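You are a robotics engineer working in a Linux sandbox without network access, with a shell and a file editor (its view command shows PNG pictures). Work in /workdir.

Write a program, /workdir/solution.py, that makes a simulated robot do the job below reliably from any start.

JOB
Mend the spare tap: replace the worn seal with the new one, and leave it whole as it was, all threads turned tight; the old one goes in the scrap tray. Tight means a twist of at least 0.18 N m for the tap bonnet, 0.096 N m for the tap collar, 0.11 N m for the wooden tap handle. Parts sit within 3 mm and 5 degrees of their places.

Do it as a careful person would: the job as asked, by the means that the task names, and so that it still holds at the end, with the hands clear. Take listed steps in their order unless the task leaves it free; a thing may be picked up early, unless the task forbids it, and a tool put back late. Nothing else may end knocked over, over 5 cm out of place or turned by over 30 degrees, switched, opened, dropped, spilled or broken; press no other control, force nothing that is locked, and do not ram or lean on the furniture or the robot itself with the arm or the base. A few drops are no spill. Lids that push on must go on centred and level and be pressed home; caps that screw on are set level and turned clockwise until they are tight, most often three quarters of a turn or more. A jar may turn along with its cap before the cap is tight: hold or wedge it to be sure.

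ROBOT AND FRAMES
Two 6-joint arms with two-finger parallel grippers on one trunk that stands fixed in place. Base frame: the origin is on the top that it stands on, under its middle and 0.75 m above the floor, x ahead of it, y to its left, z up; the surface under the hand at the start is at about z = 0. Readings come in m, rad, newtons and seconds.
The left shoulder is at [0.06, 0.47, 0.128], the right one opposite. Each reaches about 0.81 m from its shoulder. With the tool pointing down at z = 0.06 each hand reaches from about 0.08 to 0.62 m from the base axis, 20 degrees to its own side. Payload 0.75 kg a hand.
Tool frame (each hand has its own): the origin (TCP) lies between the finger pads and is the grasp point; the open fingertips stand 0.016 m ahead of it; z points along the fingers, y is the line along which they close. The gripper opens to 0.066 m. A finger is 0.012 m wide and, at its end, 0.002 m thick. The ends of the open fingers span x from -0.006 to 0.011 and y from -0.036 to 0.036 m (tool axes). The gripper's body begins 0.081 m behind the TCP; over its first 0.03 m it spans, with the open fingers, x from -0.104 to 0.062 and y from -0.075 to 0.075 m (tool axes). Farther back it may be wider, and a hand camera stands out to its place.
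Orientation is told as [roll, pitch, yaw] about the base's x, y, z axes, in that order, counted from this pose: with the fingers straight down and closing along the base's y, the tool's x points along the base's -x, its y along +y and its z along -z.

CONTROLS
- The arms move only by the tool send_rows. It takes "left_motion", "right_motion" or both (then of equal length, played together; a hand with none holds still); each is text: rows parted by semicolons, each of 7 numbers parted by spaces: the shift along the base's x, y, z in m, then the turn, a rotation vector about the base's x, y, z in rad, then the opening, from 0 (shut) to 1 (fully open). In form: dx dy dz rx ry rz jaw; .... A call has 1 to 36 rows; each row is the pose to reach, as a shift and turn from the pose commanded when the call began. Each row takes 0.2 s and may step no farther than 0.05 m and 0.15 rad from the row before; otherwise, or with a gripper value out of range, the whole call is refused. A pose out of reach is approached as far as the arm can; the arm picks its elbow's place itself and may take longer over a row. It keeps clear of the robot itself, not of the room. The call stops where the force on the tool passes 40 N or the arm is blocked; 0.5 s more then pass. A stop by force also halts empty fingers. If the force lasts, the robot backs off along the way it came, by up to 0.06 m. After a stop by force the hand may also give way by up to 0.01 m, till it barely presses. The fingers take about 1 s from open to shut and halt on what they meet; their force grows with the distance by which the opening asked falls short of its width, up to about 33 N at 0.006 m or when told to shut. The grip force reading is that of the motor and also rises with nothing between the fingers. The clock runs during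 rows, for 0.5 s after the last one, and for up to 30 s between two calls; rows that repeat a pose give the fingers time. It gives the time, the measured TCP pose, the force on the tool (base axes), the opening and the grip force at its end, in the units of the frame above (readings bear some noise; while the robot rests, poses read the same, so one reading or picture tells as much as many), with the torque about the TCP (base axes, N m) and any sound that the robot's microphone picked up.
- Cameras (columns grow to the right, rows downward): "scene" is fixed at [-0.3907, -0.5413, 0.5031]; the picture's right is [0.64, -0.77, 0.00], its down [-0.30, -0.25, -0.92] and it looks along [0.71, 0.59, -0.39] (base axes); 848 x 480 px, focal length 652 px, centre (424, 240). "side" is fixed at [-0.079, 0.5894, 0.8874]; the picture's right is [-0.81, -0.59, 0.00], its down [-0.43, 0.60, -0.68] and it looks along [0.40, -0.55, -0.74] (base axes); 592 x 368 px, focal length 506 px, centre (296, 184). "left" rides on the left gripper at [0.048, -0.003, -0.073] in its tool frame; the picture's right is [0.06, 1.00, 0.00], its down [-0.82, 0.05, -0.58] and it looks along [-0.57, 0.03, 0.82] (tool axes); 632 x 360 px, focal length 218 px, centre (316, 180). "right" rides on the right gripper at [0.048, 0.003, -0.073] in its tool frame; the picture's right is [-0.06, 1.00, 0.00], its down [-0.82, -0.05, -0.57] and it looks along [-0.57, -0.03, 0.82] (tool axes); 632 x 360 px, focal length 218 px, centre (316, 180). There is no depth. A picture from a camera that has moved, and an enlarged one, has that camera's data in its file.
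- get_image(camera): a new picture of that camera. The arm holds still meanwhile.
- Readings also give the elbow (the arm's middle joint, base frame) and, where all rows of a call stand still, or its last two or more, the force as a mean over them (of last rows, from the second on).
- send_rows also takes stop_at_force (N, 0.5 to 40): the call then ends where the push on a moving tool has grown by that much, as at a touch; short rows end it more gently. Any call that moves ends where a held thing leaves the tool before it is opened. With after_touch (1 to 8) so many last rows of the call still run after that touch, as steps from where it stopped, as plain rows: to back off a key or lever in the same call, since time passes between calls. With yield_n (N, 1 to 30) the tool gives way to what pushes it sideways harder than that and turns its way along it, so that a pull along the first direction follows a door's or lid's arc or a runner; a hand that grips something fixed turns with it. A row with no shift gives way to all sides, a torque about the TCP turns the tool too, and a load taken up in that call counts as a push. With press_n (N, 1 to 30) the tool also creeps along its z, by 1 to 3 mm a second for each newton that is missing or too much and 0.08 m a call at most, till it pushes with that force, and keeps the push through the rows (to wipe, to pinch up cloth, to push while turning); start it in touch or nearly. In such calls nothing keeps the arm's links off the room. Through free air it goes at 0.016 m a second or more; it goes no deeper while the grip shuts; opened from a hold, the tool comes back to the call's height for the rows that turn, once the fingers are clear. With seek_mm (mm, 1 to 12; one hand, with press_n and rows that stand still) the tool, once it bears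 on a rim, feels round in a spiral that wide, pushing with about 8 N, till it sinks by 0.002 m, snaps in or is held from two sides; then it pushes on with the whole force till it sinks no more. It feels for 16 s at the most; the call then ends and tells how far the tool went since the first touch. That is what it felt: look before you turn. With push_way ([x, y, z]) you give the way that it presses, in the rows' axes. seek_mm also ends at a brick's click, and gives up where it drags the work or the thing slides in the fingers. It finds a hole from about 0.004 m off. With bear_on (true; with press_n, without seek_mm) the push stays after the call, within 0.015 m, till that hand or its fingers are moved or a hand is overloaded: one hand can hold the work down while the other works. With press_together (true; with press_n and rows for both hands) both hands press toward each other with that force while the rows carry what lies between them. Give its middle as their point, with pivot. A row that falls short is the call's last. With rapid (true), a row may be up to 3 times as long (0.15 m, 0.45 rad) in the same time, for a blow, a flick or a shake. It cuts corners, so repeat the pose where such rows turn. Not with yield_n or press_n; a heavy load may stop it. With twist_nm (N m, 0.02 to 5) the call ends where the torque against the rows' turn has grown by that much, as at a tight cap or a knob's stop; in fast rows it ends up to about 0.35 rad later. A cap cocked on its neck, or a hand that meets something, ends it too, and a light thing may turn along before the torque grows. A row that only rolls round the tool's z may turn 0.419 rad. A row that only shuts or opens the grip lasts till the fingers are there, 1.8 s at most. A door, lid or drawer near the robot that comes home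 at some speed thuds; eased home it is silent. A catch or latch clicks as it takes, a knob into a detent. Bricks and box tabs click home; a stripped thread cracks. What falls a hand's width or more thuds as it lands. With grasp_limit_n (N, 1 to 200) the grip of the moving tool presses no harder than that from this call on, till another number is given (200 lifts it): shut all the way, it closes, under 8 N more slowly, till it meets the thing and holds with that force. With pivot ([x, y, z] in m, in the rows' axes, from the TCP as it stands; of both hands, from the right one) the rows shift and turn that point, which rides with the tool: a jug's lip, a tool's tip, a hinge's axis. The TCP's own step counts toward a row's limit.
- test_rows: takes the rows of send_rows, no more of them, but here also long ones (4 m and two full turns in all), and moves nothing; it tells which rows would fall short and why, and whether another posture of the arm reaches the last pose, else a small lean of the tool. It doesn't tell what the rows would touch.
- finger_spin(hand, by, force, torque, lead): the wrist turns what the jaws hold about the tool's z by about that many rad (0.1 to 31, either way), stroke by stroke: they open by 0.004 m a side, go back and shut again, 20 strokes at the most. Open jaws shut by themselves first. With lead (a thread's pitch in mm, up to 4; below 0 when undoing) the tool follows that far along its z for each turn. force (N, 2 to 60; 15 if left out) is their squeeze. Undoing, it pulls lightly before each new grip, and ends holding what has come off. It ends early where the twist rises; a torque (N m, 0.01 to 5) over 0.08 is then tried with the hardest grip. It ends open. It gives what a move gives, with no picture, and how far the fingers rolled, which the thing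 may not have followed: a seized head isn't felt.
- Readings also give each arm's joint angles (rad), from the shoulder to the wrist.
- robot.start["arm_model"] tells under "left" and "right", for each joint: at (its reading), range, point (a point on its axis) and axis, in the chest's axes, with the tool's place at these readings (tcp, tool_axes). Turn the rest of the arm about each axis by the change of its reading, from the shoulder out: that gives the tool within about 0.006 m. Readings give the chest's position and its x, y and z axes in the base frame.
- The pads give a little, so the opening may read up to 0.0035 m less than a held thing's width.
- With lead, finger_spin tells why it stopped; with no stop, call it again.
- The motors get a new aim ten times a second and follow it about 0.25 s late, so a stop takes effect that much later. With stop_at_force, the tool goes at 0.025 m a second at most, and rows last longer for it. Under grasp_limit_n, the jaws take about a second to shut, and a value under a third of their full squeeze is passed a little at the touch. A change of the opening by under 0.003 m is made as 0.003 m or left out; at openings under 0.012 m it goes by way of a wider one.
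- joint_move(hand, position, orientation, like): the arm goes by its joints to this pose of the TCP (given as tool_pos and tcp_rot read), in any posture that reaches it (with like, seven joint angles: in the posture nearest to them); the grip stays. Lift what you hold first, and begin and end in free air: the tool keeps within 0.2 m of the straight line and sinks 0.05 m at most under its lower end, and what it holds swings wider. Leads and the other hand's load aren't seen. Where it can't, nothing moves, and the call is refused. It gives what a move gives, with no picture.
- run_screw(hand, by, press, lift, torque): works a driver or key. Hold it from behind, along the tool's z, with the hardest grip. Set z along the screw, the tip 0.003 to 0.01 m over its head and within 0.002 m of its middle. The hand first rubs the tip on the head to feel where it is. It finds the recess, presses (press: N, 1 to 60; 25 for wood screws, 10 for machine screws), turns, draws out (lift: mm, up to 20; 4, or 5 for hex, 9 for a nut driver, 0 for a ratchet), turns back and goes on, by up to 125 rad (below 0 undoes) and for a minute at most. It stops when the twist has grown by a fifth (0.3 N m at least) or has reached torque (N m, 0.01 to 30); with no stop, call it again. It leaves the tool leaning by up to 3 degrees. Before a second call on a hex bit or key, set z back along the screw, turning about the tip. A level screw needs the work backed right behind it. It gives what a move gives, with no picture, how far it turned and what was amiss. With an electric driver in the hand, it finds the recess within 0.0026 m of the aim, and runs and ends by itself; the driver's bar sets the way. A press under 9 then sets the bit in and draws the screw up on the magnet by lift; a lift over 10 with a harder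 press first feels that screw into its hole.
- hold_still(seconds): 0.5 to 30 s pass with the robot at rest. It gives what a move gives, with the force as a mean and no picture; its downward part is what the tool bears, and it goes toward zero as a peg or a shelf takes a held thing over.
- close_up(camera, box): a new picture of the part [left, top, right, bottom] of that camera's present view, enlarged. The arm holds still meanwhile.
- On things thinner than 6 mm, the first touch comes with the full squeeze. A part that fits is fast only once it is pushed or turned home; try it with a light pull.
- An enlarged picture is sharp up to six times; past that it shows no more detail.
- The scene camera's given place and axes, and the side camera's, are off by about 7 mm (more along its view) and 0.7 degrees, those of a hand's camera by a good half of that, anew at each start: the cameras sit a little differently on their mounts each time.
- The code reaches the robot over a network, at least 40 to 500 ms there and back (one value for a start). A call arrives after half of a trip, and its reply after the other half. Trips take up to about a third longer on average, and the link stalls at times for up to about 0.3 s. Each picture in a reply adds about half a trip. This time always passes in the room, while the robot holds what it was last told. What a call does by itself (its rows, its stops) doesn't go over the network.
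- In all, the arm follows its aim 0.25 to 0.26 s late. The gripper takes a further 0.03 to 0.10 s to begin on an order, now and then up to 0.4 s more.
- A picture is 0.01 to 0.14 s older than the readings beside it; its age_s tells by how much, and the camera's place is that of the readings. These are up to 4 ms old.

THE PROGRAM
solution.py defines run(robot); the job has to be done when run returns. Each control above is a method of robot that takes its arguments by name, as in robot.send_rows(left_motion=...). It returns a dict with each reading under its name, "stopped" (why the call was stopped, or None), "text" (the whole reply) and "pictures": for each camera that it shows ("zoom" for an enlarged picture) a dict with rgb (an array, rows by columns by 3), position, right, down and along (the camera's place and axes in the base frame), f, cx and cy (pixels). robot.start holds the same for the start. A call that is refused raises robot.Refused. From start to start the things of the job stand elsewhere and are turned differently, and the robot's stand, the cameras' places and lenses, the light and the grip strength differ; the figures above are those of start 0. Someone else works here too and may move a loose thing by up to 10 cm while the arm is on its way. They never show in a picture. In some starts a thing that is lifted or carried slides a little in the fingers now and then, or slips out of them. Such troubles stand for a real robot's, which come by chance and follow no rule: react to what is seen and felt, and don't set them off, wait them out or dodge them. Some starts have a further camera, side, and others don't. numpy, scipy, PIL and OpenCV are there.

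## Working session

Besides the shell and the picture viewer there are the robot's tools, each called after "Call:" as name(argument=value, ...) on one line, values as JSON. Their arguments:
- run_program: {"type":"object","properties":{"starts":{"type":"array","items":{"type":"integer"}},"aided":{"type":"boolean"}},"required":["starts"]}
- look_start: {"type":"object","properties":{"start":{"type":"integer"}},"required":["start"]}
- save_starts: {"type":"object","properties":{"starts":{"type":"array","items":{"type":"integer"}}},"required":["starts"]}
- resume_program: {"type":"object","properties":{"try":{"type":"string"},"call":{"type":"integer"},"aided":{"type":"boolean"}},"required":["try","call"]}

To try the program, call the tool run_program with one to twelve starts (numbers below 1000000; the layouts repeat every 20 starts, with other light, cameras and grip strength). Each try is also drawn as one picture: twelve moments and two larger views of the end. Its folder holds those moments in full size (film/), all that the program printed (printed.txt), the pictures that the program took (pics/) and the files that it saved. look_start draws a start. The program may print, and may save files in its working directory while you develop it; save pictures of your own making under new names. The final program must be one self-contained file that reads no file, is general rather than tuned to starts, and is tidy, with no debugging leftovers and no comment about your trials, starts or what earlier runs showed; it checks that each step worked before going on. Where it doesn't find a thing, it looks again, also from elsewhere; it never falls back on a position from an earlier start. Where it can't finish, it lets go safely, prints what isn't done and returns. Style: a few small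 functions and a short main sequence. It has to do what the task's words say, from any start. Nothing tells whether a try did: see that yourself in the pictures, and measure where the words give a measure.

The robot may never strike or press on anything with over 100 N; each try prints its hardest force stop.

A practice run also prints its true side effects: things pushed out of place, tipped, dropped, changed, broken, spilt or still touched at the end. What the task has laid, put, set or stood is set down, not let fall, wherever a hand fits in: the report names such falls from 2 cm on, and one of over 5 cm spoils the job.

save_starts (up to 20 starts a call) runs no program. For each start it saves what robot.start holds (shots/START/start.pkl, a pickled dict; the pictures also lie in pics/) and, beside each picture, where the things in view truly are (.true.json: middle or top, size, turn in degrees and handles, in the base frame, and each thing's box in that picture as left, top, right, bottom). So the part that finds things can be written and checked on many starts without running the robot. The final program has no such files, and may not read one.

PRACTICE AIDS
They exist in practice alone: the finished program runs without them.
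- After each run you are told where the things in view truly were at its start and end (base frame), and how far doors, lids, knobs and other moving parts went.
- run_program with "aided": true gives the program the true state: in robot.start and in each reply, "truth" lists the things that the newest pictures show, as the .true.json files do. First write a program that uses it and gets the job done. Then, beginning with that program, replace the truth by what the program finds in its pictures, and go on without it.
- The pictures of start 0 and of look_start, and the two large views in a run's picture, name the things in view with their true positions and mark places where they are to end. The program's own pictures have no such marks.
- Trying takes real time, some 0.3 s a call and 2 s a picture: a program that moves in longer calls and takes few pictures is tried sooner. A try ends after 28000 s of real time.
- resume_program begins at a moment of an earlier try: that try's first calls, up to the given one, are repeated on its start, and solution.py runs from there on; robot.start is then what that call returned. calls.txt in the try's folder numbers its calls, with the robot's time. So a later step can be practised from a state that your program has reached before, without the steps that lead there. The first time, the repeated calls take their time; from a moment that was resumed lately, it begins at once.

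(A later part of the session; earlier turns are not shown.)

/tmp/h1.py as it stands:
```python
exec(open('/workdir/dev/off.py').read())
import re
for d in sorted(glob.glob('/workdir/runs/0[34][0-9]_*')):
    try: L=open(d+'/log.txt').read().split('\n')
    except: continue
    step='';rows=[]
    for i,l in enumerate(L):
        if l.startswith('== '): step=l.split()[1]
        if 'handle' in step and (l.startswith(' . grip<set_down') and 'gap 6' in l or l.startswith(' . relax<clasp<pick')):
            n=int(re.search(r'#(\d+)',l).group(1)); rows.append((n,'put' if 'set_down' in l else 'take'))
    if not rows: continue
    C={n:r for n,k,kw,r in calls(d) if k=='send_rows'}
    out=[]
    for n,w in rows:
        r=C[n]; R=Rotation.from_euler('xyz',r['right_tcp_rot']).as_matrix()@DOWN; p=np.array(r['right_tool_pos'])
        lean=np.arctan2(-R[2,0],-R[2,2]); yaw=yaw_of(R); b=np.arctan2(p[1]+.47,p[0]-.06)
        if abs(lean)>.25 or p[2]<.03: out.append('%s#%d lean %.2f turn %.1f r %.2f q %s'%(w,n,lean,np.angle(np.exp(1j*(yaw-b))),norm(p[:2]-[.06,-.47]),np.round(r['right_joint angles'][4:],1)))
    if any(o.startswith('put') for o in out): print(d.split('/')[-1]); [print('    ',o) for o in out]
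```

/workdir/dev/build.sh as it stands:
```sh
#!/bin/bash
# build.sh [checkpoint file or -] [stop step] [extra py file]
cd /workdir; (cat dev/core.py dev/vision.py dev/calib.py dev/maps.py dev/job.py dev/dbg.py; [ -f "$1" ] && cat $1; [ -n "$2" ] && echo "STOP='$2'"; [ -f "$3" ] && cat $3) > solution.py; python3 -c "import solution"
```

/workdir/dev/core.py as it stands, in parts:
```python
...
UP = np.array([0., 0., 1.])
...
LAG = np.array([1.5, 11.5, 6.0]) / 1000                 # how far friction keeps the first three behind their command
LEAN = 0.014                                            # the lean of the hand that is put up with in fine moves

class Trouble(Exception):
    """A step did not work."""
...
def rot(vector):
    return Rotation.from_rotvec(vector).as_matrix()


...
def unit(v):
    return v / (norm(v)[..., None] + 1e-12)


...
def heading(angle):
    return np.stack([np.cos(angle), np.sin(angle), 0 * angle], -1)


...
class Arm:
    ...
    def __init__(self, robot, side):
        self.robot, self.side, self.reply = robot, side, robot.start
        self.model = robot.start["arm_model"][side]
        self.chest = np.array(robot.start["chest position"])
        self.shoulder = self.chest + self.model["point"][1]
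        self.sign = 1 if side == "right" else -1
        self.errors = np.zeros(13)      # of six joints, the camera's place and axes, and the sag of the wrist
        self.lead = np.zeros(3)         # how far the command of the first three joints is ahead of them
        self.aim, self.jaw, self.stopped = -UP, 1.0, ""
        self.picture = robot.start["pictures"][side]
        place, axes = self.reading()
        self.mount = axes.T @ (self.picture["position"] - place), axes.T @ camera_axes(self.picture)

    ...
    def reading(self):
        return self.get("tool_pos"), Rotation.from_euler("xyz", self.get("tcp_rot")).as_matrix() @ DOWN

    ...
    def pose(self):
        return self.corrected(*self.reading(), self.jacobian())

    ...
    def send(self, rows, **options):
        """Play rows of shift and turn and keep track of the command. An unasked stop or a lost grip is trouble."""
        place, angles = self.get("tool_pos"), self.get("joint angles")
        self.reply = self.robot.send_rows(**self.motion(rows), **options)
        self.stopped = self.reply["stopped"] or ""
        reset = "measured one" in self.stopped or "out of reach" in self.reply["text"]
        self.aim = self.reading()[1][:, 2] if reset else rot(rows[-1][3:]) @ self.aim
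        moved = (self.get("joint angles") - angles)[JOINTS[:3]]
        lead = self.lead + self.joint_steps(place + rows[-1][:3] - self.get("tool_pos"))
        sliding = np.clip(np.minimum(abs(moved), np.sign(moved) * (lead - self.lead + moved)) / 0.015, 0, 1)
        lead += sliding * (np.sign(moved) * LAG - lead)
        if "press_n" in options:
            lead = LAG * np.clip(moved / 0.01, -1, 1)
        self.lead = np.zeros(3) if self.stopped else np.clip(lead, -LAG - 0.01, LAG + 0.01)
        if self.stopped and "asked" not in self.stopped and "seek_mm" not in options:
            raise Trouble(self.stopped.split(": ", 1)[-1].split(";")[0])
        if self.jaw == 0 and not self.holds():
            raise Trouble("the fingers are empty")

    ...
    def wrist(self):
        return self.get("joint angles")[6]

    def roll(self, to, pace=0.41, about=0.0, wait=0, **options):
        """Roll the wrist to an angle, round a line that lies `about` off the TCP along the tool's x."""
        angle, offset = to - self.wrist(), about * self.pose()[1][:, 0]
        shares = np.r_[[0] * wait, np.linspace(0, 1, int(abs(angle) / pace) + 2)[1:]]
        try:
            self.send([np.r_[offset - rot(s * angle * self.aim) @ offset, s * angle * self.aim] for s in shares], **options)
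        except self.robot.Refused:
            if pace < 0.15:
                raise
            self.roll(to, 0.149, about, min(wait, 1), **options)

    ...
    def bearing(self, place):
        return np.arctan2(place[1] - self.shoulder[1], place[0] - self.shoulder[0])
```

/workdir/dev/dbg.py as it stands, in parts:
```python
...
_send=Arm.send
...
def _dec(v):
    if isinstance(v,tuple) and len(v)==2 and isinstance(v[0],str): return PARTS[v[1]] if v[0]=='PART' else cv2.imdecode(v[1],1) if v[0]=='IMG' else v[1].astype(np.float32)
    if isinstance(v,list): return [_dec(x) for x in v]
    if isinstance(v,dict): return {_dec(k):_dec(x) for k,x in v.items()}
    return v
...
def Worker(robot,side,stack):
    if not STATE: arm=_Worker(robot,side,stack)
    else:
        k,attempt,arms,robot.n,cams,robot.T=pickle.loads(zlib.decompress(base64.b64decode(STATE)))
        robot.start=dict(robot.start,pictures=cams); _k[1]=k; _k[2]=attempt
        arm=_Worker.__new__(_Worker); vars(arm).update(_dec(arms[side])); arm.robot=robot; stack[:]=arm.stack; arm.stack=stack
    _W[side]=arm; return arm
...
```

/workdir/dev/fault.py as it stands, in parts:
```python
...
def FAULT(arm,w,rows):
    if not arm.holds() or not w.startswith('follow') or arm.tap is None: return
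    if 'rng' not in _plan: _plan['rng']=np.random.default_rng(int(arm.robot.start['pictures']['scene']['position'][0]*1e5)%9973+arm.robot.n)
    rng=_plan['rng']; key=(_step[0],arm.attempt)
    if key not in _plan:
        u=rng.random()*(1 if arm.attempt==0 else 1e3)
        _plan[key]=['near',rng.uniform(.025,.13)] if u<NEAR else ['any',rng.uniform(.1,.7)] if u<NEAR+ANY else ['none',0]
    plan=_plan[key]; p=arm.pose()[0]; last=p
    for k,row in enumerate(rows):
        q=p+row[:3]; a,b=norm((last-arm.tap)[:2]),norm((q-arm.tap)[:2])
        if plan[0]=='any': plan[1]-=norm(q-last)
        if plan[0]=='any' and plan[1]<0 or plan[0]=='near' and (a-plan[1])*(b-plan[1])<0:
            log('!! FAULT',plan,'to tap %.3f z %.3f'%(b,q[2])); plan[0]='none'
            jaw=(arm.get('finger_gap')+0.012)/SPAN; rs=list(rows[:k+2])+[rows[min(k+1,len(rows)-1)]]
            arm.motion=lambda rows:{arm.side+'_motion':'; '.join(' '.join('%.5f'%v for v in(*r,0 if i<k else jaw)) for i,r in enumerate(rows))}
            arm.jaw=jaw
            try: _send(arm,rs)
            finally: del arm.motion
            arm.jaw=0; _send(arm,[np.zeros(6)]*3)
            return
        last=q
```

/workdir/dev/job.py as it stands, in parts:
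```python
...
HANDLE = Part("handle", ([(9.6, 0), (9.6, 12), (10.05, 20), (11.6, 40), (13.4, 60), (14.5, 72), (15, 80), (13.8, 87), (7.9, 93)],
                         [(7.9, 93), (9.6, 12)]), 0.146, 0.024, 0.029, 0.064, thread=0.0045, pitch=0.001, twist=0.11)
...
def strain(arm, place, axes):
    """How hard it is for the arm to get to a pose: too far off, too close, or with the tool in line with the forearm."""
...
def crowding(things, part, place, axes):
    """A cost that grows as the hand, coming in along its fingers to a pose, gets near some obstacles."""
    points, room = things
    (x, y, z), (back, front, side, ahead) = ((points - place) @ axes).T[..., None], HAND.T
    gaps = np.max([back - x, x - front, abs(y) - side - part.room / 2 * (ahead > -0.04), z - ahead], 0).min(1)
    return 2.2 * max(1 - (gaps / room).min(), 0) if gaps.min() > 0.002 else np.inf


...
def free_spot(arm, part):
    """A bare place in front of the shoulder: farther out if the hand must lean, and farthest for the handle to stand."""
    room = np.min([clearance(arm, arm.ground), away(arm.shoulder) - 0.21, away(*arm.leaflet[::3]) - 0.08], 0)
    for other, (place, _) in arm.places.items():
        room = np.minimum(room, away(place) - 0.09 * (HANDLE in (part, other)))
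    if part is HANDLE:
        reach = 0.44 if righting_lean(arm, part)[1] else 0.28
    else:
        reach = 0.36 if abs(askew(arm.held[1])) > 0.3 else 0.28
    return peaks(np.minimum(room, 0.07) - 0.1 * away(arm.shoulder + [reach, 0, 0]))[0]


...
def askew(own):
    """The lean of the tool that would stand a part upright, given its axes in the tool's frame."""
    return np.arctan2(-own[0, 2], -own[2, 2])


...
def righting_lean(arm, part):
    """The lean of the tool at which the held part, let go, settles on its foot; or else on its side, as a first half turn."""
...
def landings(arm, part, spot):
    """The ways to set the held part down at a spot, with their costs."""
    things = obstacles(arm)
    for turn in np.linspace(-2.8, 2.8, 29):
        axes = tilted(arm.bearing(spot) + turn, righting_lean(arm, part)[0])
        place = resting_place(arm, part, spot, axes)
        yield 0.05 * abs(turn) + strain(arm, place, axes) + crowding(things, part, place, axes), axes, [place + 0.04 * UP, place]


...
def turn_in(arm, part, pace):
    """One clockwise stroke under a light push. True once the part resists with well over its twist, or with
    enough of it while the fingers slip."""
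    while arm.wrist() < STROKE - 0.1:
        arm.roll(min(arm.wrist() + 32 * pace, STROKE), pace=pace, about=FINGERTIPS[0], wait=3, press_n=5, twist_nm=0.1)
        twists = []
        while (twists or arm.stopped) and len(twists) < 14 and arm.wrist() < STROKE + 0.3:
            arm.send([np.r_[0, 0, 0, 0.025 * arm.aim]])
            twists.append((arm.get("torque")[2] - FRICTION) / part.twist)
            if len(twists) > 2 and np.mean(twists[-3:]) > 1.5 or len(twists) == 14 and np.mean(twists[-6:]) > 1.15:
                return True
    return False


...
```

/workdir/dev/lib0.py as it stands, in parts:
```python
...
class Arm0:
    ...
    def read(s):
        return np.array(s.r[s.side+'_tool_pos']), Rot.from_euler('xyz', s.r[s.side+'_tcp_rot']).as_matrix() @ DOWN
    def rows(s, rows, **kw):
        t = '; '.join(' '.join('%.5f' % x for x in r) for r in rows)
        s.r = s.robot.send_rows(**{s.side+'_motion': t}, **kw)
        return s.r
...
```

```bash
cd /workdir; cp dev/core.py dev/old/core_v9.py; python3 - <<'E'
def sub(f,a,b):
    s=open(f).read(); assert s.count(a)==1,(f,a,s.count(a)); open(f,'w').write(s.replace(a,b))
C='dev/core.py'; J='dev/job.py'
sub(C,'''LEAN = 0.014 ''','''SAG = 0.0185                                            # how far its weight tilts the hand back toward the shoulder
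LEAN = 0.014 ''')
sub(C,'''        self.aim, self.jaw, self.stopped = -UP, 1.0, ""
''','''        self.jaw, self.stopped = 1.0, ""
''')
sub(C,'''        reset = "measured one" in self.stopped or "out of reach" in self.reply["text"]
        self.aim = self.reading()[1][:, 2] if reset else rot(rows[-1][3:]) @ self.aim
''','')
sub(C,'''    def roll(self, to,''','''    def aim(self):
        """The way that a downward tool is commanded to point."""
        place, axes = self.reading()
        return unit(axes[:, 2] + SAG * heading(self.bearing(place)))

    def roll(self, to,''')
sub(C,'''        angle, offset = to - self.wrist(), about * self.pose()[1][:, 0]
        shares = np.r_[[0] * wait, np.linspace(0, 1, int(abs(angle) / pace) + 2)[1:]]
        try:
            self.send([np.r_[offset - rot(s * angle * self.aim) @ offset, s * angle * self.aim] for s in shares], **options)
''','''        angle, offset = to - self.wrist(), about * self.pose()[1][:, 0]
        turns = np.outer([0] * wait + list(np.linspace(0, angle, int(abs(angle) / pace) + 2)[1:]), self.aim())
        try:
            self.send([np.r_[offset - rot(turn) @ offset, turn] for turn in turns], **options)
''')
sub(J,'0.025 * arm.aim]','0.025 * arm.aim()]')
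sub(J,'''    """A bare place in front of the shoulder: farther out if the hand must lean, and farthest for the handle to stand."""
''','''    """A bare place in front of the shoulder: farther out if the hand must lean, and farthest for standing the handle."""
''')
sub(J,'''    if part is HANDLE:
        reach = 0.44 if righting_lean(arm, part)[1] else 0.28
    else:
        reach = 0.36 if abs(askew(arm.held[1])) > 0.3 else 0.28
''','''    reach = 0.44 if part is HANDLE and righting_lean(arm, part)[1] else 0.36 if abs(askew(arm.held[1])) > 0.3 else 0.28
''')
sub(J,'''    """The ways to set the held part down at a spot, with their costs."""
''','''    """The ways to set the held part down at a spot, with their costs. On its side it is best left with its top to the robot."""
''')
sub(J,'''        yield 0.05 * abs(turn) + strain(arm, place, axes) + crowding(things, part, place, axes), axes, [place + 0.04 * UP, place]
''','''        cost = 0.05 * abs(turn) + 0.3 * axes[0] @ arm.held[1][:, 2] + strain(arm, place, axes) + crowding(things, part, place, axes)
        yield cost, axes, [place + 0.04 * UP, place]
''')
sub('dev/dbg.py',"vars(arm).update(_dec(arms[side]));","vars(arm).update(_dec(arms[side])); vars(arm).pop('aim',0);")
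E
grep -n '\.aim' dev/core.py dev/job.py dev/calib.py
dev/build.sh runs/040_start273/cp_10r_mount_handle_call1343.txt
```

```text
dev/core.py:203:        turns = np.outer([0] * wait + list(np.linspace(0, angle, int(abs(angle) / pace) + 2)[1:]), self.aim())
dev/job.py:636:            arm.send([np.r_[0, 0, 0, 0.025 * arm.aim()]])
```

Call:
resume_program(try="040_start273", call=1343, aided=true)

```text
start 273: the program ran to its end; ended at 2133 s after 266 calls; force stops 0; side effects: none; picture: runs/043_start273/film.png
truly, at the start (base frame, m): spare tap stand middle [0.173, -0.086, 0.076], turned -58.0 degrees; new seal middle [0.177, -0.29, 0.027], turned -108.0 degrees; tap bonnet middle [0.173, -0.086, 0.117], turned -58.0 degrees; tap collar middle [0.173, -0.086, 0.14], turned -58.0 degrees; wooden tap handle middle [0.173, -0.086, 0.193], turned -58.0 degrees; tap scrap top [0.27, 0.178, 0.004], turned -103.0 degrees; spare tap leaflet middle [0.497, -0.128, 0.133], turned -89.0 degrees; scrap tray middle [0.27, 0.178, 0.013], turned -103.0 degrees; seal board middle [0.177, -0.29, 0.017], turned -108.0 degrees
truly, at the end (base frame, m): spare tap stand middle [0.173, -0.086, 0.076], turned -58.0 degrees; tap bonnet middle [0.173, -0.086, 0.117], turned -3.0 degrees; tap collar middle [0.173, -0.086, 0.14], turned -12.0 degrees; wooden tap handle middle [0.173, -0.086, 0.193], turned -67.0 degrees; worn seal middle [0.263, 0.181, 0.007], turned -56.0 degrees; tap scrap top [0.27, 0.178, 0.004], turned -103.0 degrees; seal board middle [0.177, -0.29, 0.017], turned -108.0 degrees; scrap tray middle [0.27, 0.178, 0.013], turned -103.0 degrees
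handle: resumed
```

```bash
cd /workdir; grep '!!\|picked\|grip<set_down.*gap 6\|relax<clasp<pick\|out of reach\|heard\| set_down \| lower_on \|truth\|roll<' runs/043_start273/log.txt | cut -c1-150;  python3 /tmp/h1.py | tail -6; python3 dev/near.py 0.035 runs/043_*
```

```text
!! handle: resumed #1343
 . relax<clasp<pick #1415 p [ 352.3 -396.5   25.2] t [27.2 25. ] gap 28.1 F [ 0.6 -0.1  0.2] T -0.03 q6 -2.16 
   picked stand [173, -86, 76] -58.0/0 handle [340, -409, 23] -29.0/85
 . grip<set_down<park #1434 p [ 367.6 -470.7   25.1] t [-29.4  13.5] gap 64.1 F [ 1.7  0.1 -0.9] T -0.02 q6 -2.89 
    fit v071 set_down [ 427.5 -497.2   12.8] d [-5.3  1.7 -1.7] s 0.58 tool [ 60.8   0.5 -26.4] 
 . relax<clasp<pick #1462 p [ 360.6 -467.    23.2] t [ 33.9 -15. ] gap 28.1 F [ 0.4 -0.2 -0.2] T -0.01 q6 2.23 
   picked stand [173, -86, 76] -58.0/0 handle [399, -478, 26] 79.0/86
 . grip<set_down<park #1482 p [ 498.5 -503.1   80.2] t [ 2.4 39.7] gap 64.1 F [-1.3  1.  -0.4] T -0.09 q6 1.06 
    fit v083 set_down [ 499.5 -496.5   -1.5] d [ 0.3 -2.4 -1.5] s 0.73 tool [-52.1   1.8  63.4] 
 . relax<clasp<pick #1506 p [ 503.3 -497.3   39. ] t [ 0.1 -0.2] gap 20.9 F [-1.5  0.4 -0.5] T 0.0 q6 0.02 
   picked stand [173, -86, 76] -58.0/0 handle [505, -492, 58] 68.0/0
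 . roll<lower_on<mount #1516 p [ 162.  -120.4  209.5] t [-0.1 -0.2] gap 20.9 F [-1.4 -1.8 -1.3] T -0.01 q6 -2.49 
    fit v088 lower_on [170.1 -87.9  -0.7] d [-0.4  0.1  0. ] s 0.74 tool [ 21.4   1.  205.1] 
    fit v089 lower_on [170.2 -87.9  -0.7] d [0.1 0.  0. ] s 0.72 tool [ 21.5   1.  205. ] 
 . roll<turn_in<screw_on #1533 p [172.  -92.5 188.2] t [0.4 0.2] gap 20.9 F [-1.1 -3.3  8.6] T 0.04 q6 2.48 
 . roll<screw_on<mount #1536 p [167.  -90.  184.5] t [ 0.2 -0.5] gap 38.7 F [1.7 5.1 1.2] T -0.02 q6 -2.48 
 . roll<turn_in<screw_on #1546 p [172.  -92.5 186.9] t [-0.5 -0. ] gap 20.5 F [ 0.2 -1.3  7.6] T 0.06 q6 2.48 
 . roll<screw_on<mount #1548 p [166.5 -89.8 179.1] t [-1.1 -0.2] gap 38.5 F [ 0.6  2.6 -0.3] T -0.03 q6 -2.48 
 . roll<turn_in<screw_on #1556 p [171.5 -91.5 187.3] t [ 0.2 -1. ] gap 21.1 F [-0.6 -2.9  7.8] T 0.08 q6 2.48 
 . roll<screw_on<mount #1558 p [166.8 -87.9 179. ] t [-0.1 -1. ] gap 39.1 F [1.7 3.9 1.2] T 0.0 q6 -2.48 
 . roll<turn_in<screw_on #1566 p [171.8 -91.7 186.6] t [-0.3 -0.7] gap 20.9 F [-1.4 -2.6  8. ] T 0.04 q6 2.48 
 . roll<screw_on<mount #1568 p [166.3 -88.2 180.2] t [-0.4 -0.6] gap 38.9 F [ 0.3  4.  -0.2] T 0.01 q6 -2.49 
 . roll<turn_in<screw_on #1580 p [170.4 -85.8 186.5] t [0.4 0.2] gap 20.9 F [-1.5 -4.4  7.4] T 0.06 q6 -0.26 
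 . roll<turn_in<screw_on #1581 p [172.2 -90.  185.7] t [-0.2  0.2] gap 20.9 F [-1.9 -0.9  6.6] T 0.03 q6 1.96 
 . roll<turn_in<screw_on #1582 p [171.2 -90.9 185.7] t [-0.2  0.3] gap 20.9 F [-0.3 -2.7  7.5] T 0.09 q6 2.49 
 . roll<screw_on<mount #1584 p [170.  -88.6 181.9] t [-0.2  0.1] gap 38.9 F [0.6 3.6 0.4] T -0.01 q6 -2.48 
 . roll<turn_in<screw_on #1592 p [167.1 -90.5 185.6] t [-0.2 -0.7] gap 20.9 F [-1.1 -0.1  1.1] T -0.17 q6 -2.39 stopped in row 6 (right hand): the tor
   truth stand [173, -86, 76] -58.0/0 handle [173, -86, 193] -67.0/0
 . roll<rise<travel #1606 p [167.4 -91.6 204.6] t [ 0.  -1.3] gap 63.9 F [-0.7 -3.6 -2.2] T 0.0 q6 0.00 
     put#1729 lean 1.13 turn 0.2 r 0.48 q [ 2.6  0.6 -2.7]
043_start273
     take#1415 lean 0.71 turn 0.5 r 0.31 q [ 1.5  0.5 -2.2]
     put#1434 lean 0.59 turn 2.7 r 0.31 q [ 0.2  1.5 -2.9]
     take#1462 lean 0.69 turn -0.5 r 0.30 q [-1.6  0.4  2.2]
     put#1482 lean -0.78 turn -1.6 r 0.45 q [0.8 1.4 1.1]
043_start273 min 60 
```

```bash
cd /workdir; python3 - <<'E'
s=open('dev/fault.py').read()
s=s.replace("""            arm.jaw=0; _send(arm,[np.zeros(6)]*3)
            return""","""            arm.jaw=0; _send(arm,[np.zeros(6)]*3)
            raise Trouble('injected, still held')""")
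open('dev/fault.py','w').write(s)
E
dev/build.sh - "" dev/fault.py; df -h /workdir | tail -1
```

```text
/dev/vda        252G   11G   71G  14% /
```

Call:
run_program(starts=[262,271,278,220,221,223,224,225,227,229,252,255], aided=true)

```text
start 262: the program ran to its end; ended at 2557 s after 1947 calls; force stops 3, the hardest at 45 N; side effects: none; picture: runs/044_start262/film.png
truly, at the start (base frame, m): spare tap stand middle [0.267, -0.079, 0.076], turned -142.0 degrees; new seal middle [0.248, -0.35, 0.027], turned -85.0 degrees; tap bonnet middle [0.267, -0.079, 0.117], turned -142.0 degrees; tap collar middle [0.267, -0.079, 0.14], turned -142.0 degrees; wooden tap handle middle [0.267, -0.079, 0.193], turned -142.0 degrees; tap scrap top [0.336, 0.186, 0.004], turned -94.0 degrees; scrap tray middle [0.336, 0.186, 0.013], turned -94.0 degrees; spare tap leaflet middle [0.595, -0.159, 0.133], turned -96.0 degrees; seal board middle [0.248, -0.35, 0.017], turned -85.0 degrees
truly, at the end (base frame, m): spare tap stand middle [0.268, -0.081, 0.076], turned -142.0 degrees; new seal middle [0.268, -0.081, 0.115], turned 88.0 degrees; tap bonnet middle [0.268, -0.081, 0.117], turned 21.0 degrees; tap collar middle [0.268, -0.081, 0.14], turned -91.0 degrees; wooden tap handle middle [0.268, -0.081, 0.193], turned 152.0 degrees; worn seal middle [0.333, 0.178, 0.007], turned -144.0 degrees; tap scrap top [0.337, 0.186, 0.004], turned -94.0 degrees; seal board middle [0.248, -0.35, 0.017], turned -85.0 degrees; scrap tray middle [0.337, 0.186, 0.013], turned -94.0 degrees
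washer: the fingers are empty
worn seal: the fingers are empty
worn seal: the force on the tool passed its limit at 41 N (the readings are from after the stop)
worn seal: the force on the tool passed its limit at 42 N (the readings are from after the stop)
worn seal: the force on the tool passed its limit at 45 N (the readings are from after the stop)
washer: the fingers are empty
bonnet: the fingers are empty
bonnet: not seen where it should be
collar: the fingers are empty
handle: the fingers are empty

start 271: the program ran to its end; ended at 2033 s after 1266 calls; force stops 0; side effects: none; picture: runs/044_start271/film.png
truly, at the start (base frame, m): spare tap stand middle [0.149, -0.143, 0.076], turned -93.0 degrees; new seal middle [0.161, -0.322, 0.027], turned -63.0 degrees; tap bonnet middle [0.149, -0.143, 0.117], turned -93.0 degrees; tap collar middle [0.149, -0.143, 0.14], turned -93.0 degrees; wooden tap handle middle [0.149, -0.143, 0.193], turned -93.0 degrees; tap scrap top [0.248, 0.179, 0.004], turned -106.0 degrees; seal board middle [0.161, -0.322, 0.017], turned -63.0 degrees; spare tap leaflet middle [0.492, -0.091, 0.133], turned -83.0 degrees; scrap tray middle [0.248, 0.179, 0.013], turned -106.0 degrees
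truly, at the end (base frame, m): spare tap stand middle [0.149, -0.143, 0.076], turned -93.0 degrees; new seal middle [0.149, -0.143, 0.115], turned 101.0 degrees; tap bonnet middle [0.149, -0.143, 0.117], turned -28.0 degrees; tap collar middle [0.149, -0.143, 0.14], turned -32.0 degrees; wooden tap handle middle [0.149, -0.143, 0.193], turned 136.0 degrees; worn seal middle [0.255, 0.173, 0.007], turned -173.0 degrees; tap scrap top [0.248, 0.179, 0.004], turned -106.0 degrees; seal board middle [0.161, -0.321, 0.017], turned -63.0 degrees; scrap tray middle [0.248, 0.179, 0.013], turned -106.0 degrees
handle: the fingers are empty
collar: the fingers are empty
worn seal: the fingers are empty
washer: the fingers are empty

start 278: the program ran to its end; ended at 2424 s after 1659 calls; force stops 1, the hardest at 45 N; side effects: tap worn was dropped, not set down; picture: runs/044_start278/film.png
truly, at the start (base frame, m): spare tap stand middle [0.243, -0.142, 0.076], turned -69.0 degrees; new seal middle [0.269, -0.361, 0.027], turned -86.0 degrees; tap bonnet middle [0.243, -0.142, 0.117], turned -69.0 degrees; tap collar middle [0.243, -0.142, 0.14], turned -69.0 degrees; wooden tap handle middle [0.243, -0.142, 0.193], turned -69.0 degrees; tap scrap top [0.347, 0.106, 0.004], turned -63.0 degrees; scrap tray middle [0.347, 0.106, 0.013], turned -63.0 degrees; seal board middle [0.269, -0.361, 0.017], turned -86.0 degrees; spare tap leaflet middle [0.591, -0.113, 0.133], turned -78.0 degrees
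truly, at the end (base frame, m): spare tap stand middle [0.244, -0.142, 0.076], turned -69.0 degrees; new seal middle [0.244, -0.142, 0.115], turned -25.0 degrees; tap bonnet middle [0.244, -0.142, 0.117], turned -5.0 degrees; tap collar middle [0.244, -0.142, 0.14], turned 17.0 degrees; wooden tap handle middle [0.244, -0.142, 0.193], turned -166.0 degrees; worn seal middle [0.314, 0.121, 0.007], turned -141.0 degrees; tap scrap top [0.347, 0.106, 0.004], turned -63.0 degrees; seal board middle [0.269, -0.36, 0.017], turned -86.0 degrees
collar: the fingers are empty
bonnet: the fingers are empty
washer: the fingers are empty
worn seal: the fingers are empty
new seal: the fingers are empty
collar: the fingers are empty
collar: something is in the way
collar: the force on the tool passed its limit at 45 N (the readings are from after the stop)

start 220: the program ran to its end; ended at 2275 s after 1810 calls; force stops 0; side effects: none; picture: runs/044_start220/film.png
truly, at the start (base frame, m): spare tap stand middle [0.217, -0.088, 0.076], turned -87.0 degrees; new seal middle [0.195, -0.315, 0.027], turned -108.0 degrees; tap bonnet middle [0.217, -0.088, 0.117], turned -87.0 degrees; tap collar middle [0.217, -0.088, 0.14], turned -87.0 degrees; wooden tap handle middle [0.217, -0.088, 0.193], turned -87.0 degrees; tap scrap top [0.232, 0.118, 0.004], turned -73.0 degrees; scrap tray middle [0.232, 0.118, 0.013], turned -73.0 degrees; spare tap leaflet middle [0.49, -0.146, 0.133], turned -100.0 degrees; seal board middle [0.195, -0.315, 0.017], turned -108.0 degrees
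truly, at the end (base frame, m): spare tap stand middle [0.217, -0.088, 0.076], turned -87.0 degrees; new seal middle [0.217, -0.088, 0.115], turned 92.0 degrees; friction washer middle [0.217, -0.088, 0.121], turned 52.0 degrees; tap bonnet middle [0.217, -0.088, 0.117], turned -78.0 degrees; tap collar middle [0.217, -0.088, 0.14], turned 1.0 degrees; wooden tap handle middle [0.217, -0.088, 0.193], turned 178.0 degrees; worn seal middle [0.231, 0.121, 0.007], turned -168.0 degrees; tap scrap top [0.232, 0.118, 0.004], turned -73.0 degrees; seal board middle [0.195, -0.315, 0.017], turned -108.0 degrees
handle: the fingers are empty
collar: the fingers are empty
bonnet: the fingers are empty
washer: the fingers are empty
new seal: the fingers are empty
bonnet: not seen where it should be
collar: the fingers are empty
handle: the fingers are empty

start 221: the program ran to its end; ended at 2158 s after 1632 calls; force stops 0; side effects: tap bonnet was dropped, not set down; tap handle was dropped, not set down; picture: runs/044_start221/film.png
truly, at the start (base frame, m): spare tap stand middle [0.236, -0.077, 0.076], turned -50.0 degrees; new seal middle [0.248, -0.35, 0.027], turned -119.0 degrees; tap bonnet middle [0.236, -0.077, 0.117], turned -50.0 degrees; tap collar middle [0.236, -0.077, 0.14], turned -50.0 degrees; wooden tap handle middle [0.236, -0.077, 0.193], turned -50.0 degrees; tap scrap top [0.31, 0.179, 0.004], turned -93.0 degrees; scrap tray middle [0.31, 0.179, 0.013], turned -93.0 degrees; seal board middle [0.248, -0.35, 0.017], turned -119.0 degrees; spare tap leaflet middle [0.596, -0.097, 0.133], turned -99.0 degrees
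truly, at the end (base frame, m): spare tap stand middle [0.237, -0.078, 0.076], turned -50.0 degrees; new seal middle [0.236, -0.078, 0.115], turned 67.0 degrees; friction washer middle [0.236, -0.077, 0.121], turned 80.0 degrees; tap bonnet middle [0.237, -0.078, 0.117], turned -47.0 degrees; tap collar middle [0.237, -0.078, 0.14], turned 78.0 degrees; wooden tap handle middle [0.237, -0.078, 0.193], turned 30.0 degrees; worn seal middle [0.312, 0.171, 0.007], turned -133.0 degrees; tap scrap top [0.31, 0.18, 0.004], turned -93.0 degrees; seal board middle [0.249, -0.352, 0.017], turned -119.0 degrees; scrap tray middle [0.31, 0.18, 0.013], turned -93.0 degrees
handle: the fingers are empty
collar: the fingers are empty
bonnet: the fingers are empty
washer: the fingers are empty
washer: the held thing left the tool
collar: the fingers are empty
handle: the fingers are empty

start 223: the program ran to its end; ended at 2334 s after 1828 calls; force stops 0; side effects: tap worn was dropped, not set down; tap bonnet was dropped, not set down; tap handle was dropped, not set down; picture: runs/044_start223/film.png
truly, at the start (base frame, m): spare tap stand middle [0.187, -0.081, 0.076], turned -109.0 degrees; new seal middle [0.182, -0.358, 0.027], turned -108.0 degrees; tap bonnet middle [0.187, -0.081, 0.117], turned -109.0 degrees; tap collar middle [0.187, -0.081, 0.14], turned -109.0 degrees; wooden tap handle middle [0.187, -0.081, 0.193], turned -109.0 degrees; tap scrap top [0.211, 0.135, 0.004], turned -69.0 degrees; scrap tray middle [0.211, 0.135, 0.013], turned -69.0 degrees; spare tap leaflet middle [0.497, -0.053, 0.133], turned -91.0 degrees; seal board middle [0.182, -0.358, 0.017], turned -108.0 degrees
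truly, at the end (base frame, m): spare tap stand middle [0.186, -0.081, 0.076], turned -109.0 degrees; new seal middle [0.186, -0.081, 0.115], turned 2.0 degrees; tap bonnet middle [0.186, -0.081, 0.117], turned 105.0 degrees; tap collar middle [0.186, -0.081, 0.14], turned -34.0 degrees; wooden tap handle middle [0.186, -0.081, 0.193], turned -178.0 degrees; worn seal middle [0.2, 0.161, 0.007], turned 118.0 degrees; tap scrap top [0.211, 0.135, 0.004], turned -69.0 degrees; seal board middle [0.182, -0.358, 0.017], turned -108.0 degrees
collar: the fingers are empty
collar: the held thing left the tool
bonnet: the fingers are empty
washer: the fingers are empty
worn seal: the fingers are empty
new seal: the fingers are empty
bonnet: the fingers are empty
collar: the held thing left the tool
handle: the fingers are empty

start 224: the program ran to its end; ended at 3666 s after 2523 calls; force stops 2, the hardest at 44 N; side effects: none; picture: runs/044_start224/film.png
truly, at the start (base frame, m): spare tap stand middle [0.166, -0.066, 0.076], turned -55.0 degrees; new seal middle [0.095, -0.314, 0.027], turned -102.0 degrees; tap bonnet middle [0.166, -0.066, 0.117], turned -55.0 degrees; tap collar middle [0.166, -0.066, 0.14], turned -55.0 degrees; wooden tap handle middle [0.166, -0.066, 0.193], turned -55.0 degrees; tap scrap top [0.131, 0.139, 0.004], turned -86.0 degrees; spare tap leaflet middle [0.393, -0.054, 0.133], turned -88.0 degrees; scrap tray middle [0.131, 0.139, 0.013], turned -86.0 degrees; seal board middle [0.095, -0.314, 0.017], turned -102.0 degrees
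truly, at the end (base frame, m): spare tap stand middle [0.165, -0.065, 0.076], turned -56.0 degrees; new seal middle [0.166, -0.065, 0.115], turned 34.0 degrees; friction washer middle [0.165, -0.065, 0.121], turned -51.0 degrees; tap bonnet middle [0.165, -0.065, 0.117], turned 47.0 degrees; tap collar middle [0.165, -0.065, 0.14], turned 2.0 degrees; wooden tap handle middle [0.184, -0.37, 0.013], turned -116.0 degrees; worn seal middle [0.138, 0.14, 0.007], turned -57.0 degrees; tap scrap top [0.131, 0.139, 0.004], turned -86.0 degrees; seal board middle [0.095, -0.314, 0.017], turned -102.0 degrees
handle: the fingers are empty
bonnet: the fingers are empty
washer: the fingers are empty
worn seal: the fingers are empty
washer: the fingers are empty
washer: the held thing left the tool
washer: the force on the tool passed its limit at 40 N (the readings are from after the stop)
washer: the fingers are empty
washer: the force on the tool passed its limit at 44 N (the readings are from after the stop)
handle: the held thing left the tool
handle: the hand cannot get there
handle: the hand cannot get there
handle: the hand cannot get there
handle: the hand cannot get there
handle: the hand cannot get there
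handle: the hand cannot get there
handle: the hand cannot get there
handle: the hand cannot get there
handle: the hand cannot get there
Not done: mount the handle

start 225: the program ran to its end; ended at 1819 s after 1277 calls; force stops 0; side effects: none; picture: runs/044_start225/film.png
truly, at the start (base frame, m): spare tap stand middle [0.201, -0.041, 0.076], turned -64.0 degrees; new seal middle [0.179, -0.232, 0.027], turned -56.0 degrees; tap bonnet middle [0.201, -0.041, 0.117], turned -64.0 degrees; tap collar middle [0.201, -0.041, 0.14], turned -64.0 degrees; wooden tap handle middle [0.201, -0.041, 0.193], turned -64.0 degrees; tap scrap top [0.227, 0.261, 0.004], turned -96.0 degrees; spare tap leaflet middle [0.494, 0.072, 0.133], turned -99.0 degrees; scrap tray middle [0.227, 0.261, 0.013], turned -96.0 degrees; seal board middle [0.179, -0.232, 0.017], turned -56.0 degrees
truly, at the end (base frame, m): spare tap stand middle [0.2, -0.041, 0.076], turned -64.0 degrees; new seal middle [0.2, -0.041, 0.115], turned 101.0 degrees; tap bonnet middle [0.2, -0.041, 0.117], turned -5.0 degrees; tap collar middle [0.2, -0.041, 0.14], turned 2.0 degrees; wooden tap handle middle [0.2, -0.041, 0.193], turned -163.0 degrees; worn seal middle [0.226, 0.26, 0.007], turned -135.0 degrees; tap scrap top [0.227, 0.262, 0.004], turned -96.0 degrees; scrap tray middle [0.227, 0.262, 0.013], turned -96.0 degrees; seal board middle [0.179, -0.232, 0.017], turned -56.0 degrees
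handle: the fingers are empty
washer: the fingers are empty
handle: the fingers are empty

start 227: the program ran to its end; ended at 3669 s after 1344 calls; force stops 0; side effects: none; picture: runs/044_start227/film.png
truly, at the start (base frame, m): spare tap stand middle [0.142, -0.001, 0.076], turned -90.0 degrees; new seal middle [0.134, -0.312, 0.027], turned -64.0 degrees; tap bonnet middle [0.142, -0.001, 0.117], turned -90.0 degrees; tap collar middle [0.142, -0.001, 0.14], turned -90.0 degrees; wooden tap handle middle [0.142, -0.001, 0.193], turned -90.0 degrees; tap scrap top [0.209, 0.236, 0.004], turned -99.0 degrees; spare tap leaflet middle [0.439, -0.124, 0.133], turned -101.0 degrees; scrap tray middle [0.209, 0.236, 0.013], turned -99.0 degrees; seal board middle [0.134, -0.312, 0.017], turned -64.0 degrees
truly, at the end (base frame, m): spare tap stand middle [0.142, -0.001, 0.076], turned -90.0 degrees; new seal middle [0.134, -0.312, 0.027], turned -64.0 degrees; friction washer middle [0.142, -0.001, 0.121], turned -90.0 degrees; tap bonnet middle [0.32, -0.147, 0.016], turned 12.0 degrees; tap collar middle [0.337, -0.476, 0.006], turned 38.0 degrees; wooden tap handle middle [0.501, -0.475, 0.047], turned -148.0 degrees; worn seal middle [0.142, -0.001, 0.115], turned -90.0 degrees; tap scrap top [0.209, 0.236, 0.004], turned -99.0 degrees; seal board middle [0.134, -0.312, 0.017], turned -64.0 degrees; scrap tray middle [0.209, 0.236, 0.013], turned -99.0 degrees
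handle: the fingers are empty
collar: the fingers are empty
bonnet: the fingers are empty
bonnet: the hand cannot get there
bonnet: the hand cannot get there
bonnet: the hand cannot get there
bonnet: the hand cannot get there
bonnet: the hand cannot get there
bonnet: the hand cannot get there
bonnet: not found
bonnet: not found
bonnet: not found
Not done: park the bonnet; park the washer; scrap the worn seal; mount the new seal; mount the washer; mount the bonnet; mount the collar; mount the handle

start 229: the program ran to its end; ended at 3680 s after 1841 calls; force stops 0; side effects: tap worn was dropped, not set down; picture: runs/044_start229/film.png
truly, at the start (base frame, m): spare tap stand middle [0.209, -0.052, 0.076], turned -114.0 degrees; new seal middle [0.245, -0.299, 0.027], turned -106.0 degrees; tap bonnet middle [0.209, -0.052, 0.117], turned -114.0 degrees; tap collar middle [0.209, -0.052, 0.14], turned -114.0 degrees; wooden tap handle middle [0.209, -0.052, 0.193], turned -114.0 degrees; tap scrap top [0.311, 0.203, 0.004], turned -110.0 degrees; scrap tray middle [0.311, 0.203, 0.013], turned -110.0 degrees; seal board middle [0.245, -0.299, 0.017], turned -106.0 degrees; spare tap leaflet middle [0.542, -0.006, 0.133], turned -94.0 degrees
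truly, at the end (base frame, m): spare tap stand middle [0.208, -0.052, 0.076], turned -114.0 degrees; new seal middle [0.208, -0.052, 0.115], turned 70.0 degrees; friction washer middle [0.208, -0.052, 0.121], turned 31.0 degrees; tap bonnet middle [0.208, -0.052, 0.117], turned 14.0 degrees; tap collar middle [0.208, -0.052, 0.14], turned -121.0 degrees; wooden tap handle middle [0.208, -0.052, 0.193], turned 132.0 degrees; tap scrap top [0.311, 0.203, 0.004], turned -110.0 degrees; seal board middle [0.245, -0.299, 0.017], turned -106.0 degrees; scrap tray middle [0.311, 0.203, 0.013], turned -110.0 degrees
collar: the fingers are empty
bonnet: the fingers are empty
worn seal: the fingers are empty
worn seal: not seen where it should be
worn seal: not seen where it should be
worn seal: not found
worn seal: not found
worn seal: not found
worn seal: not found
handle: the fingers are empty

start 252: the program ran to its end; ended at 2369 s after 1703 calls; force stops 0; side effects: none; picture: runs/044_start252/film.png
truly, at the start (base frame, m): spare tap stand middle [0.178, -0.075, 0.076], turned -101.0 degrees; new seal middle [0.143, -0.247, 0.027], turned -118.0 degrees; tap bonnet middle [0.178, -0.075, 0.117], turned -101.0 degrees; tap collar middle [0.178, -0.075, 0.14], turned -101.0 degrees; wooden tap handle middle [0.178, -0.075, 0.193], turned -101.0 degrees; tap scrap top [0.173, 0.117, 0.004], turned -76.0 degrees; spare tap leaflet middle [0.446, 0.074, 0.133], turned -72.0 degrees; scrap tray middle [0.173, 0.117, 0.013], turned -76.0 degrees; seal board middle [0.143, -0.247, 0.017], turned -118.0 degrees
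truly, at the end (base frame, m): spare tap stand middle [0.177, -0.075, 0.076], turned -101.0 degrees; new seal middle [0.177, -0.075, 0.115], turned 2.0 degrees; friction washer middle [0.177, -0.076, 0.121], turned 74.0 degrees; tap bonnet middle [0.177, -0.075, 0.117], turned -37.0 degrees; tap collar middle [0.177, -0.075, 0.14], turned 8.0 degrees; wooden tap handle middle [0.177, -0.075, 0.193], turned -172.0 degrees; worn seal middle [0.177, 0.119, 0.007], turned -152.0 degrees; tap scrap top [0.173, 0.117, 0.004], turned -76.0 degrees; seal board middle [0.143, -0.246, 0.017], turned -118.0 degrees
handle: the fingers are empty
collar: the fingers are empty
washer: the fingers are empty
worn seal: the fingers are empty
new seal: the fingers are empty
washer: the fingers are empty
handle: the fingers are empty

start 255: the program ran to its end; ended at 1968 s after 1540 calls; force stops 0; side effects: none; picture: runs/044_start255/film.png
truly, at the start (base frame, m): spare tap stand middle [0.171, -0.034, 0.076], turned -70.0 degrees; new seal middle [0.224, -0.272, 0.027], turned -81.0 degrees; tap bonnet middle [0.171, -0.034, 0.117], turned -70.0 degrees; tap collar middle [0.171, -0.034, 0.14], turned -70.0 degrees; wooden tap handle middle [0.171, -0.034, 0.193], turned -70.0 degrees; tap scrap top [0.301, 0.153, 0.004], turned -84.0 degrees; scrap tray middle [0.301, 0.153, 0.013], turned -84.0 degrees; spare tap leaflet middle [0.544, -0.052, 0.133], turned -91.0 degrees; seal board middle [0.224, -0.272, 0.017], turned -81.0 degrees
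truly, at the end (base frame, m): spare tap stand middle [0.171, -0.034, 0.076], turned -70.0 degrees; new seal middle [0.171, -0.034, 0.115], turned 88.0 degrees; tap bonnet middle [0.171, -0.034, 0.117], turned 152.0 degrees; tap collar middle [0.171, -0.034, 0.14], turned 2.0 degrees; wooden tap handle middle [0.171, -0.034, 0.193], turned -179.0 degrees; worn seal middle [0.3, 0.152, 0.007], turned -121.0 degrees; tap scrap top [0.301, 0.153, 0.004], turned -84.0 degrees; seal board middle [0.225, -0.272, 0.017], turned -81.0 degrees; scrap tray middle [0.301, 0.153, 0.013], turned -84.0 degrees
handle: the fingers are empty
collar: the fingers are empty
washer: the fingers are empty
worn seal: the fingers are empty
bonnet: the fingers are empty
```

```bash
cd /workdir; python3 dev/near.py 0.035 runs/044_*; for s in 262 278 224 229 227; do echo == $s; grep -n '!!' runs/044_start$s/log.txt | cut -c1-130; done
```

```text
044_start220 min 25 #202 r settle<centre<clasp 25 box5; #199 r slide<approach<pick 27 box5
044_start221 min 63 
044_start223 min 61 
044_start224 min 9 #771 l follow<travel<inspect 9 box4
044_start225 min 143 
044_start227 min 13 #762 r overlook<find_loose<loca 13 box0; #1118 r overlook<find_loose<loca 16 box0; #1223 r follow<travel<home 25 box0
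044_start229 min 99 
044_start252 min 36 
044_start255 min 33 #618 r relax<clasp<pick 33 box5
044_start262 min 70 
044_start271 min 86 
044_start278 min 88 
== 262
347:!! FAULT ['any', np.float64(-0.015782821285691497)] to tap 0.165 z 0.204
348:!! washer: the fingers are empty #364
565:!! FAULT ['near', 0.10917413207666365] to tap 0.128 z 0.201
566:!! worn seal: the fingers are empty #543
698:!! worn seal: the force on the tool passed its limit at 41 N (the readings are from after the stop) #619
1315:!! worn seal: the force on the tool passed its limit at 42 N (the readings are from after the stop) #748
1467:!! worn seal: the force on the tool passed its limit at 45 N (the readings are from after the stop) #844
1745:!! FAULT ['near', 0.05195709079161415] to tap 0.037 z 0.205
1746:!! washer: the fingers are empty #1069
1951:!! FAULT ['near', 0.08250300042936881] to tap 0.065 z 0.205
1952:!! bonnet: the fingers are empty #1292
2039:!! bonnet: not seen where it should be #1395
2304:!! FAULT ['any', np.float64(-0.027720430893236652)] to tap 0.148 z 0.204
2305:!! collar: the fingers are empty #1601
2473:!! FAULT ['any', np.float64(-0.018704014319645138)] to tap 0.367 z 0.219
2474:!! handle: the fingers are empty #1784
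== 278
191:!! FAULT ['near', 0.061949374786648616] to tap 0.079 z 0.205
192:!! collar: the fingers are empty #208
368:!! FAULT ['any', np.float64(-0.003959212219769907)] to tap 0.386 z 0.205
369:!! bonnet: the fingers are empty #402
489:!! FAULT ['any', np.float64(-0.007429234069071325)] to tap 0.245 z 0.210
490:!! washer: the fingers are empty #539
632:!! FAULT ['any', np.float64(-0.026129685938395337)] to tap 0.270 z 0.205
633:!! worn seal: the fingers are empty #715
701:!! FAULT ['any', np.float64(-0.014723985562289987)] to tap 0.220 z 0.205
702:!! new seal: the fingers are empty #800
1042:!! FAULT ['near', 0.09188458912623934] to tap 0.084 z 0.204
1043:!! collar: the fingers are empty #1153
1108:!! collar: something is in the way #1234
1173:!! collar: the force on the tool passed its limit at 45 N (the readings are from after the stop) #1315
== 224
121:!! FAULT ['any', np.float64(-0.01588924039588634)] to tap 0.382 z 0.205
122:!! handle: the fingers are empty #138
384:!! FAULT ['any', np.float64(-0.007577500582264651)] to tap 0.239 z 0.207
385:!! bonnet: the fingers are empty #388
655:!! FAULT ['any', np.float64(-0.003252132447105951)] to tap 0.277 z 0.208
656:!! washer: the fingers are empty #530
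801:!! FAULT ['near', 0.11521661820545798] to tap 0.120 z 0.205
802:!! worn seal: the fingers are empty #708
1148:!! FAULT ['any', np.float64(-0.016089611557903)] to tap 0.486 z 0.214
1149:!! washer: the fingers are empty #929
1214:!! washer: the held thing left the tool #1010
1344:!! washer: the force on the tool passed its limit at 40 N (the readings are from after the stop) #1157
1360:!! washer: the fingers are empty #1174
1567:!! washer: the force on the tool passed its limit at 44 N (the readings are from after the stop) #1254
2147:!! handle: the held thing left the tool #1779
2207:!! handle: the hand cannot get there #1861
2267:!! handle: the hand cannot get there #1943
2328:!! handle: the hand cannot get there #2026
2388:!! handle: the hand cannot get there #2108
2448:!! handle: the hand cannot get there #2190
2508:!! handle: the hand cannot get there #2272
2569:!! handle: the hand cannot get there #2355
2629:!! handle: the hand cannot get there #2437
2689:!! handle: the hand cannot get there #2519
2691:!! Not done: mount the handle #2519
== 229
199:!! FAULT ['near', 0.054315375738390556] to tap 0.057 z 0.213
200:!! collar: the fingers are empty #216
434:!! FAULT ['near', 0.11274901119323144] to tap 0.139 z 0.208
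435:!! bonnet: the fingers are empty #395
630:!! FAULT ['any', np.float64(-0.023871677118707895)] to tap 0.301 z 0.216
631:!! worn seal: the fingers are empty #622
1223:!! worn seal: not seen where it should be #726
1812:!! worn seal: not seen where it should be #827
2393:!! worn seal: not found #918
2974:!! worn seal: not found #1009
3555:!! worn seal: not found #1100
4135:!! worn seal: not found #1190
5112:!! FAULT ['any', np.float64(-0.0003834438553595894)] to tap 0.142 z 0.211
5113:!! handle: the fingers are empty #1673
== 227
141:!! FAULT ['near', 0.042469791675261145] to tap 0.062 z 0.206
142:!! handle: the fingers are empty #158
333:!! FAULT ['any', np.float64(-0.0007624341823541346)] to tap 0.448 z 0.206
334:!! collar: the fingers are empty #337
495:!! FAULT ['any', np.float64(-0.013595796002134015)] to tap 0.293 z 0.207
496:!! bonnet: the fingers are empty #515
1086:!! bonnet: the hand cannot get there #608
1674:!! bonnet: the hand cannot get there #699
2261:!! bonnet: the hand cannot get there #789
2853:!! bonnet: the hand cannot get there #884
3441:!! bonnet: the hand cannot get there #975
4030:!! bonnet: the hand cannot get there #1067
4618:!! bonnet: not found #1158
5207:!! bonnet: not found #1250
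5794:!! bonnet: not found #1340
5796:!! Not done: park the bonnet; park the washer; scrap the worn seal; mount the new seal; mount the washer; mount the bonnet; m
```

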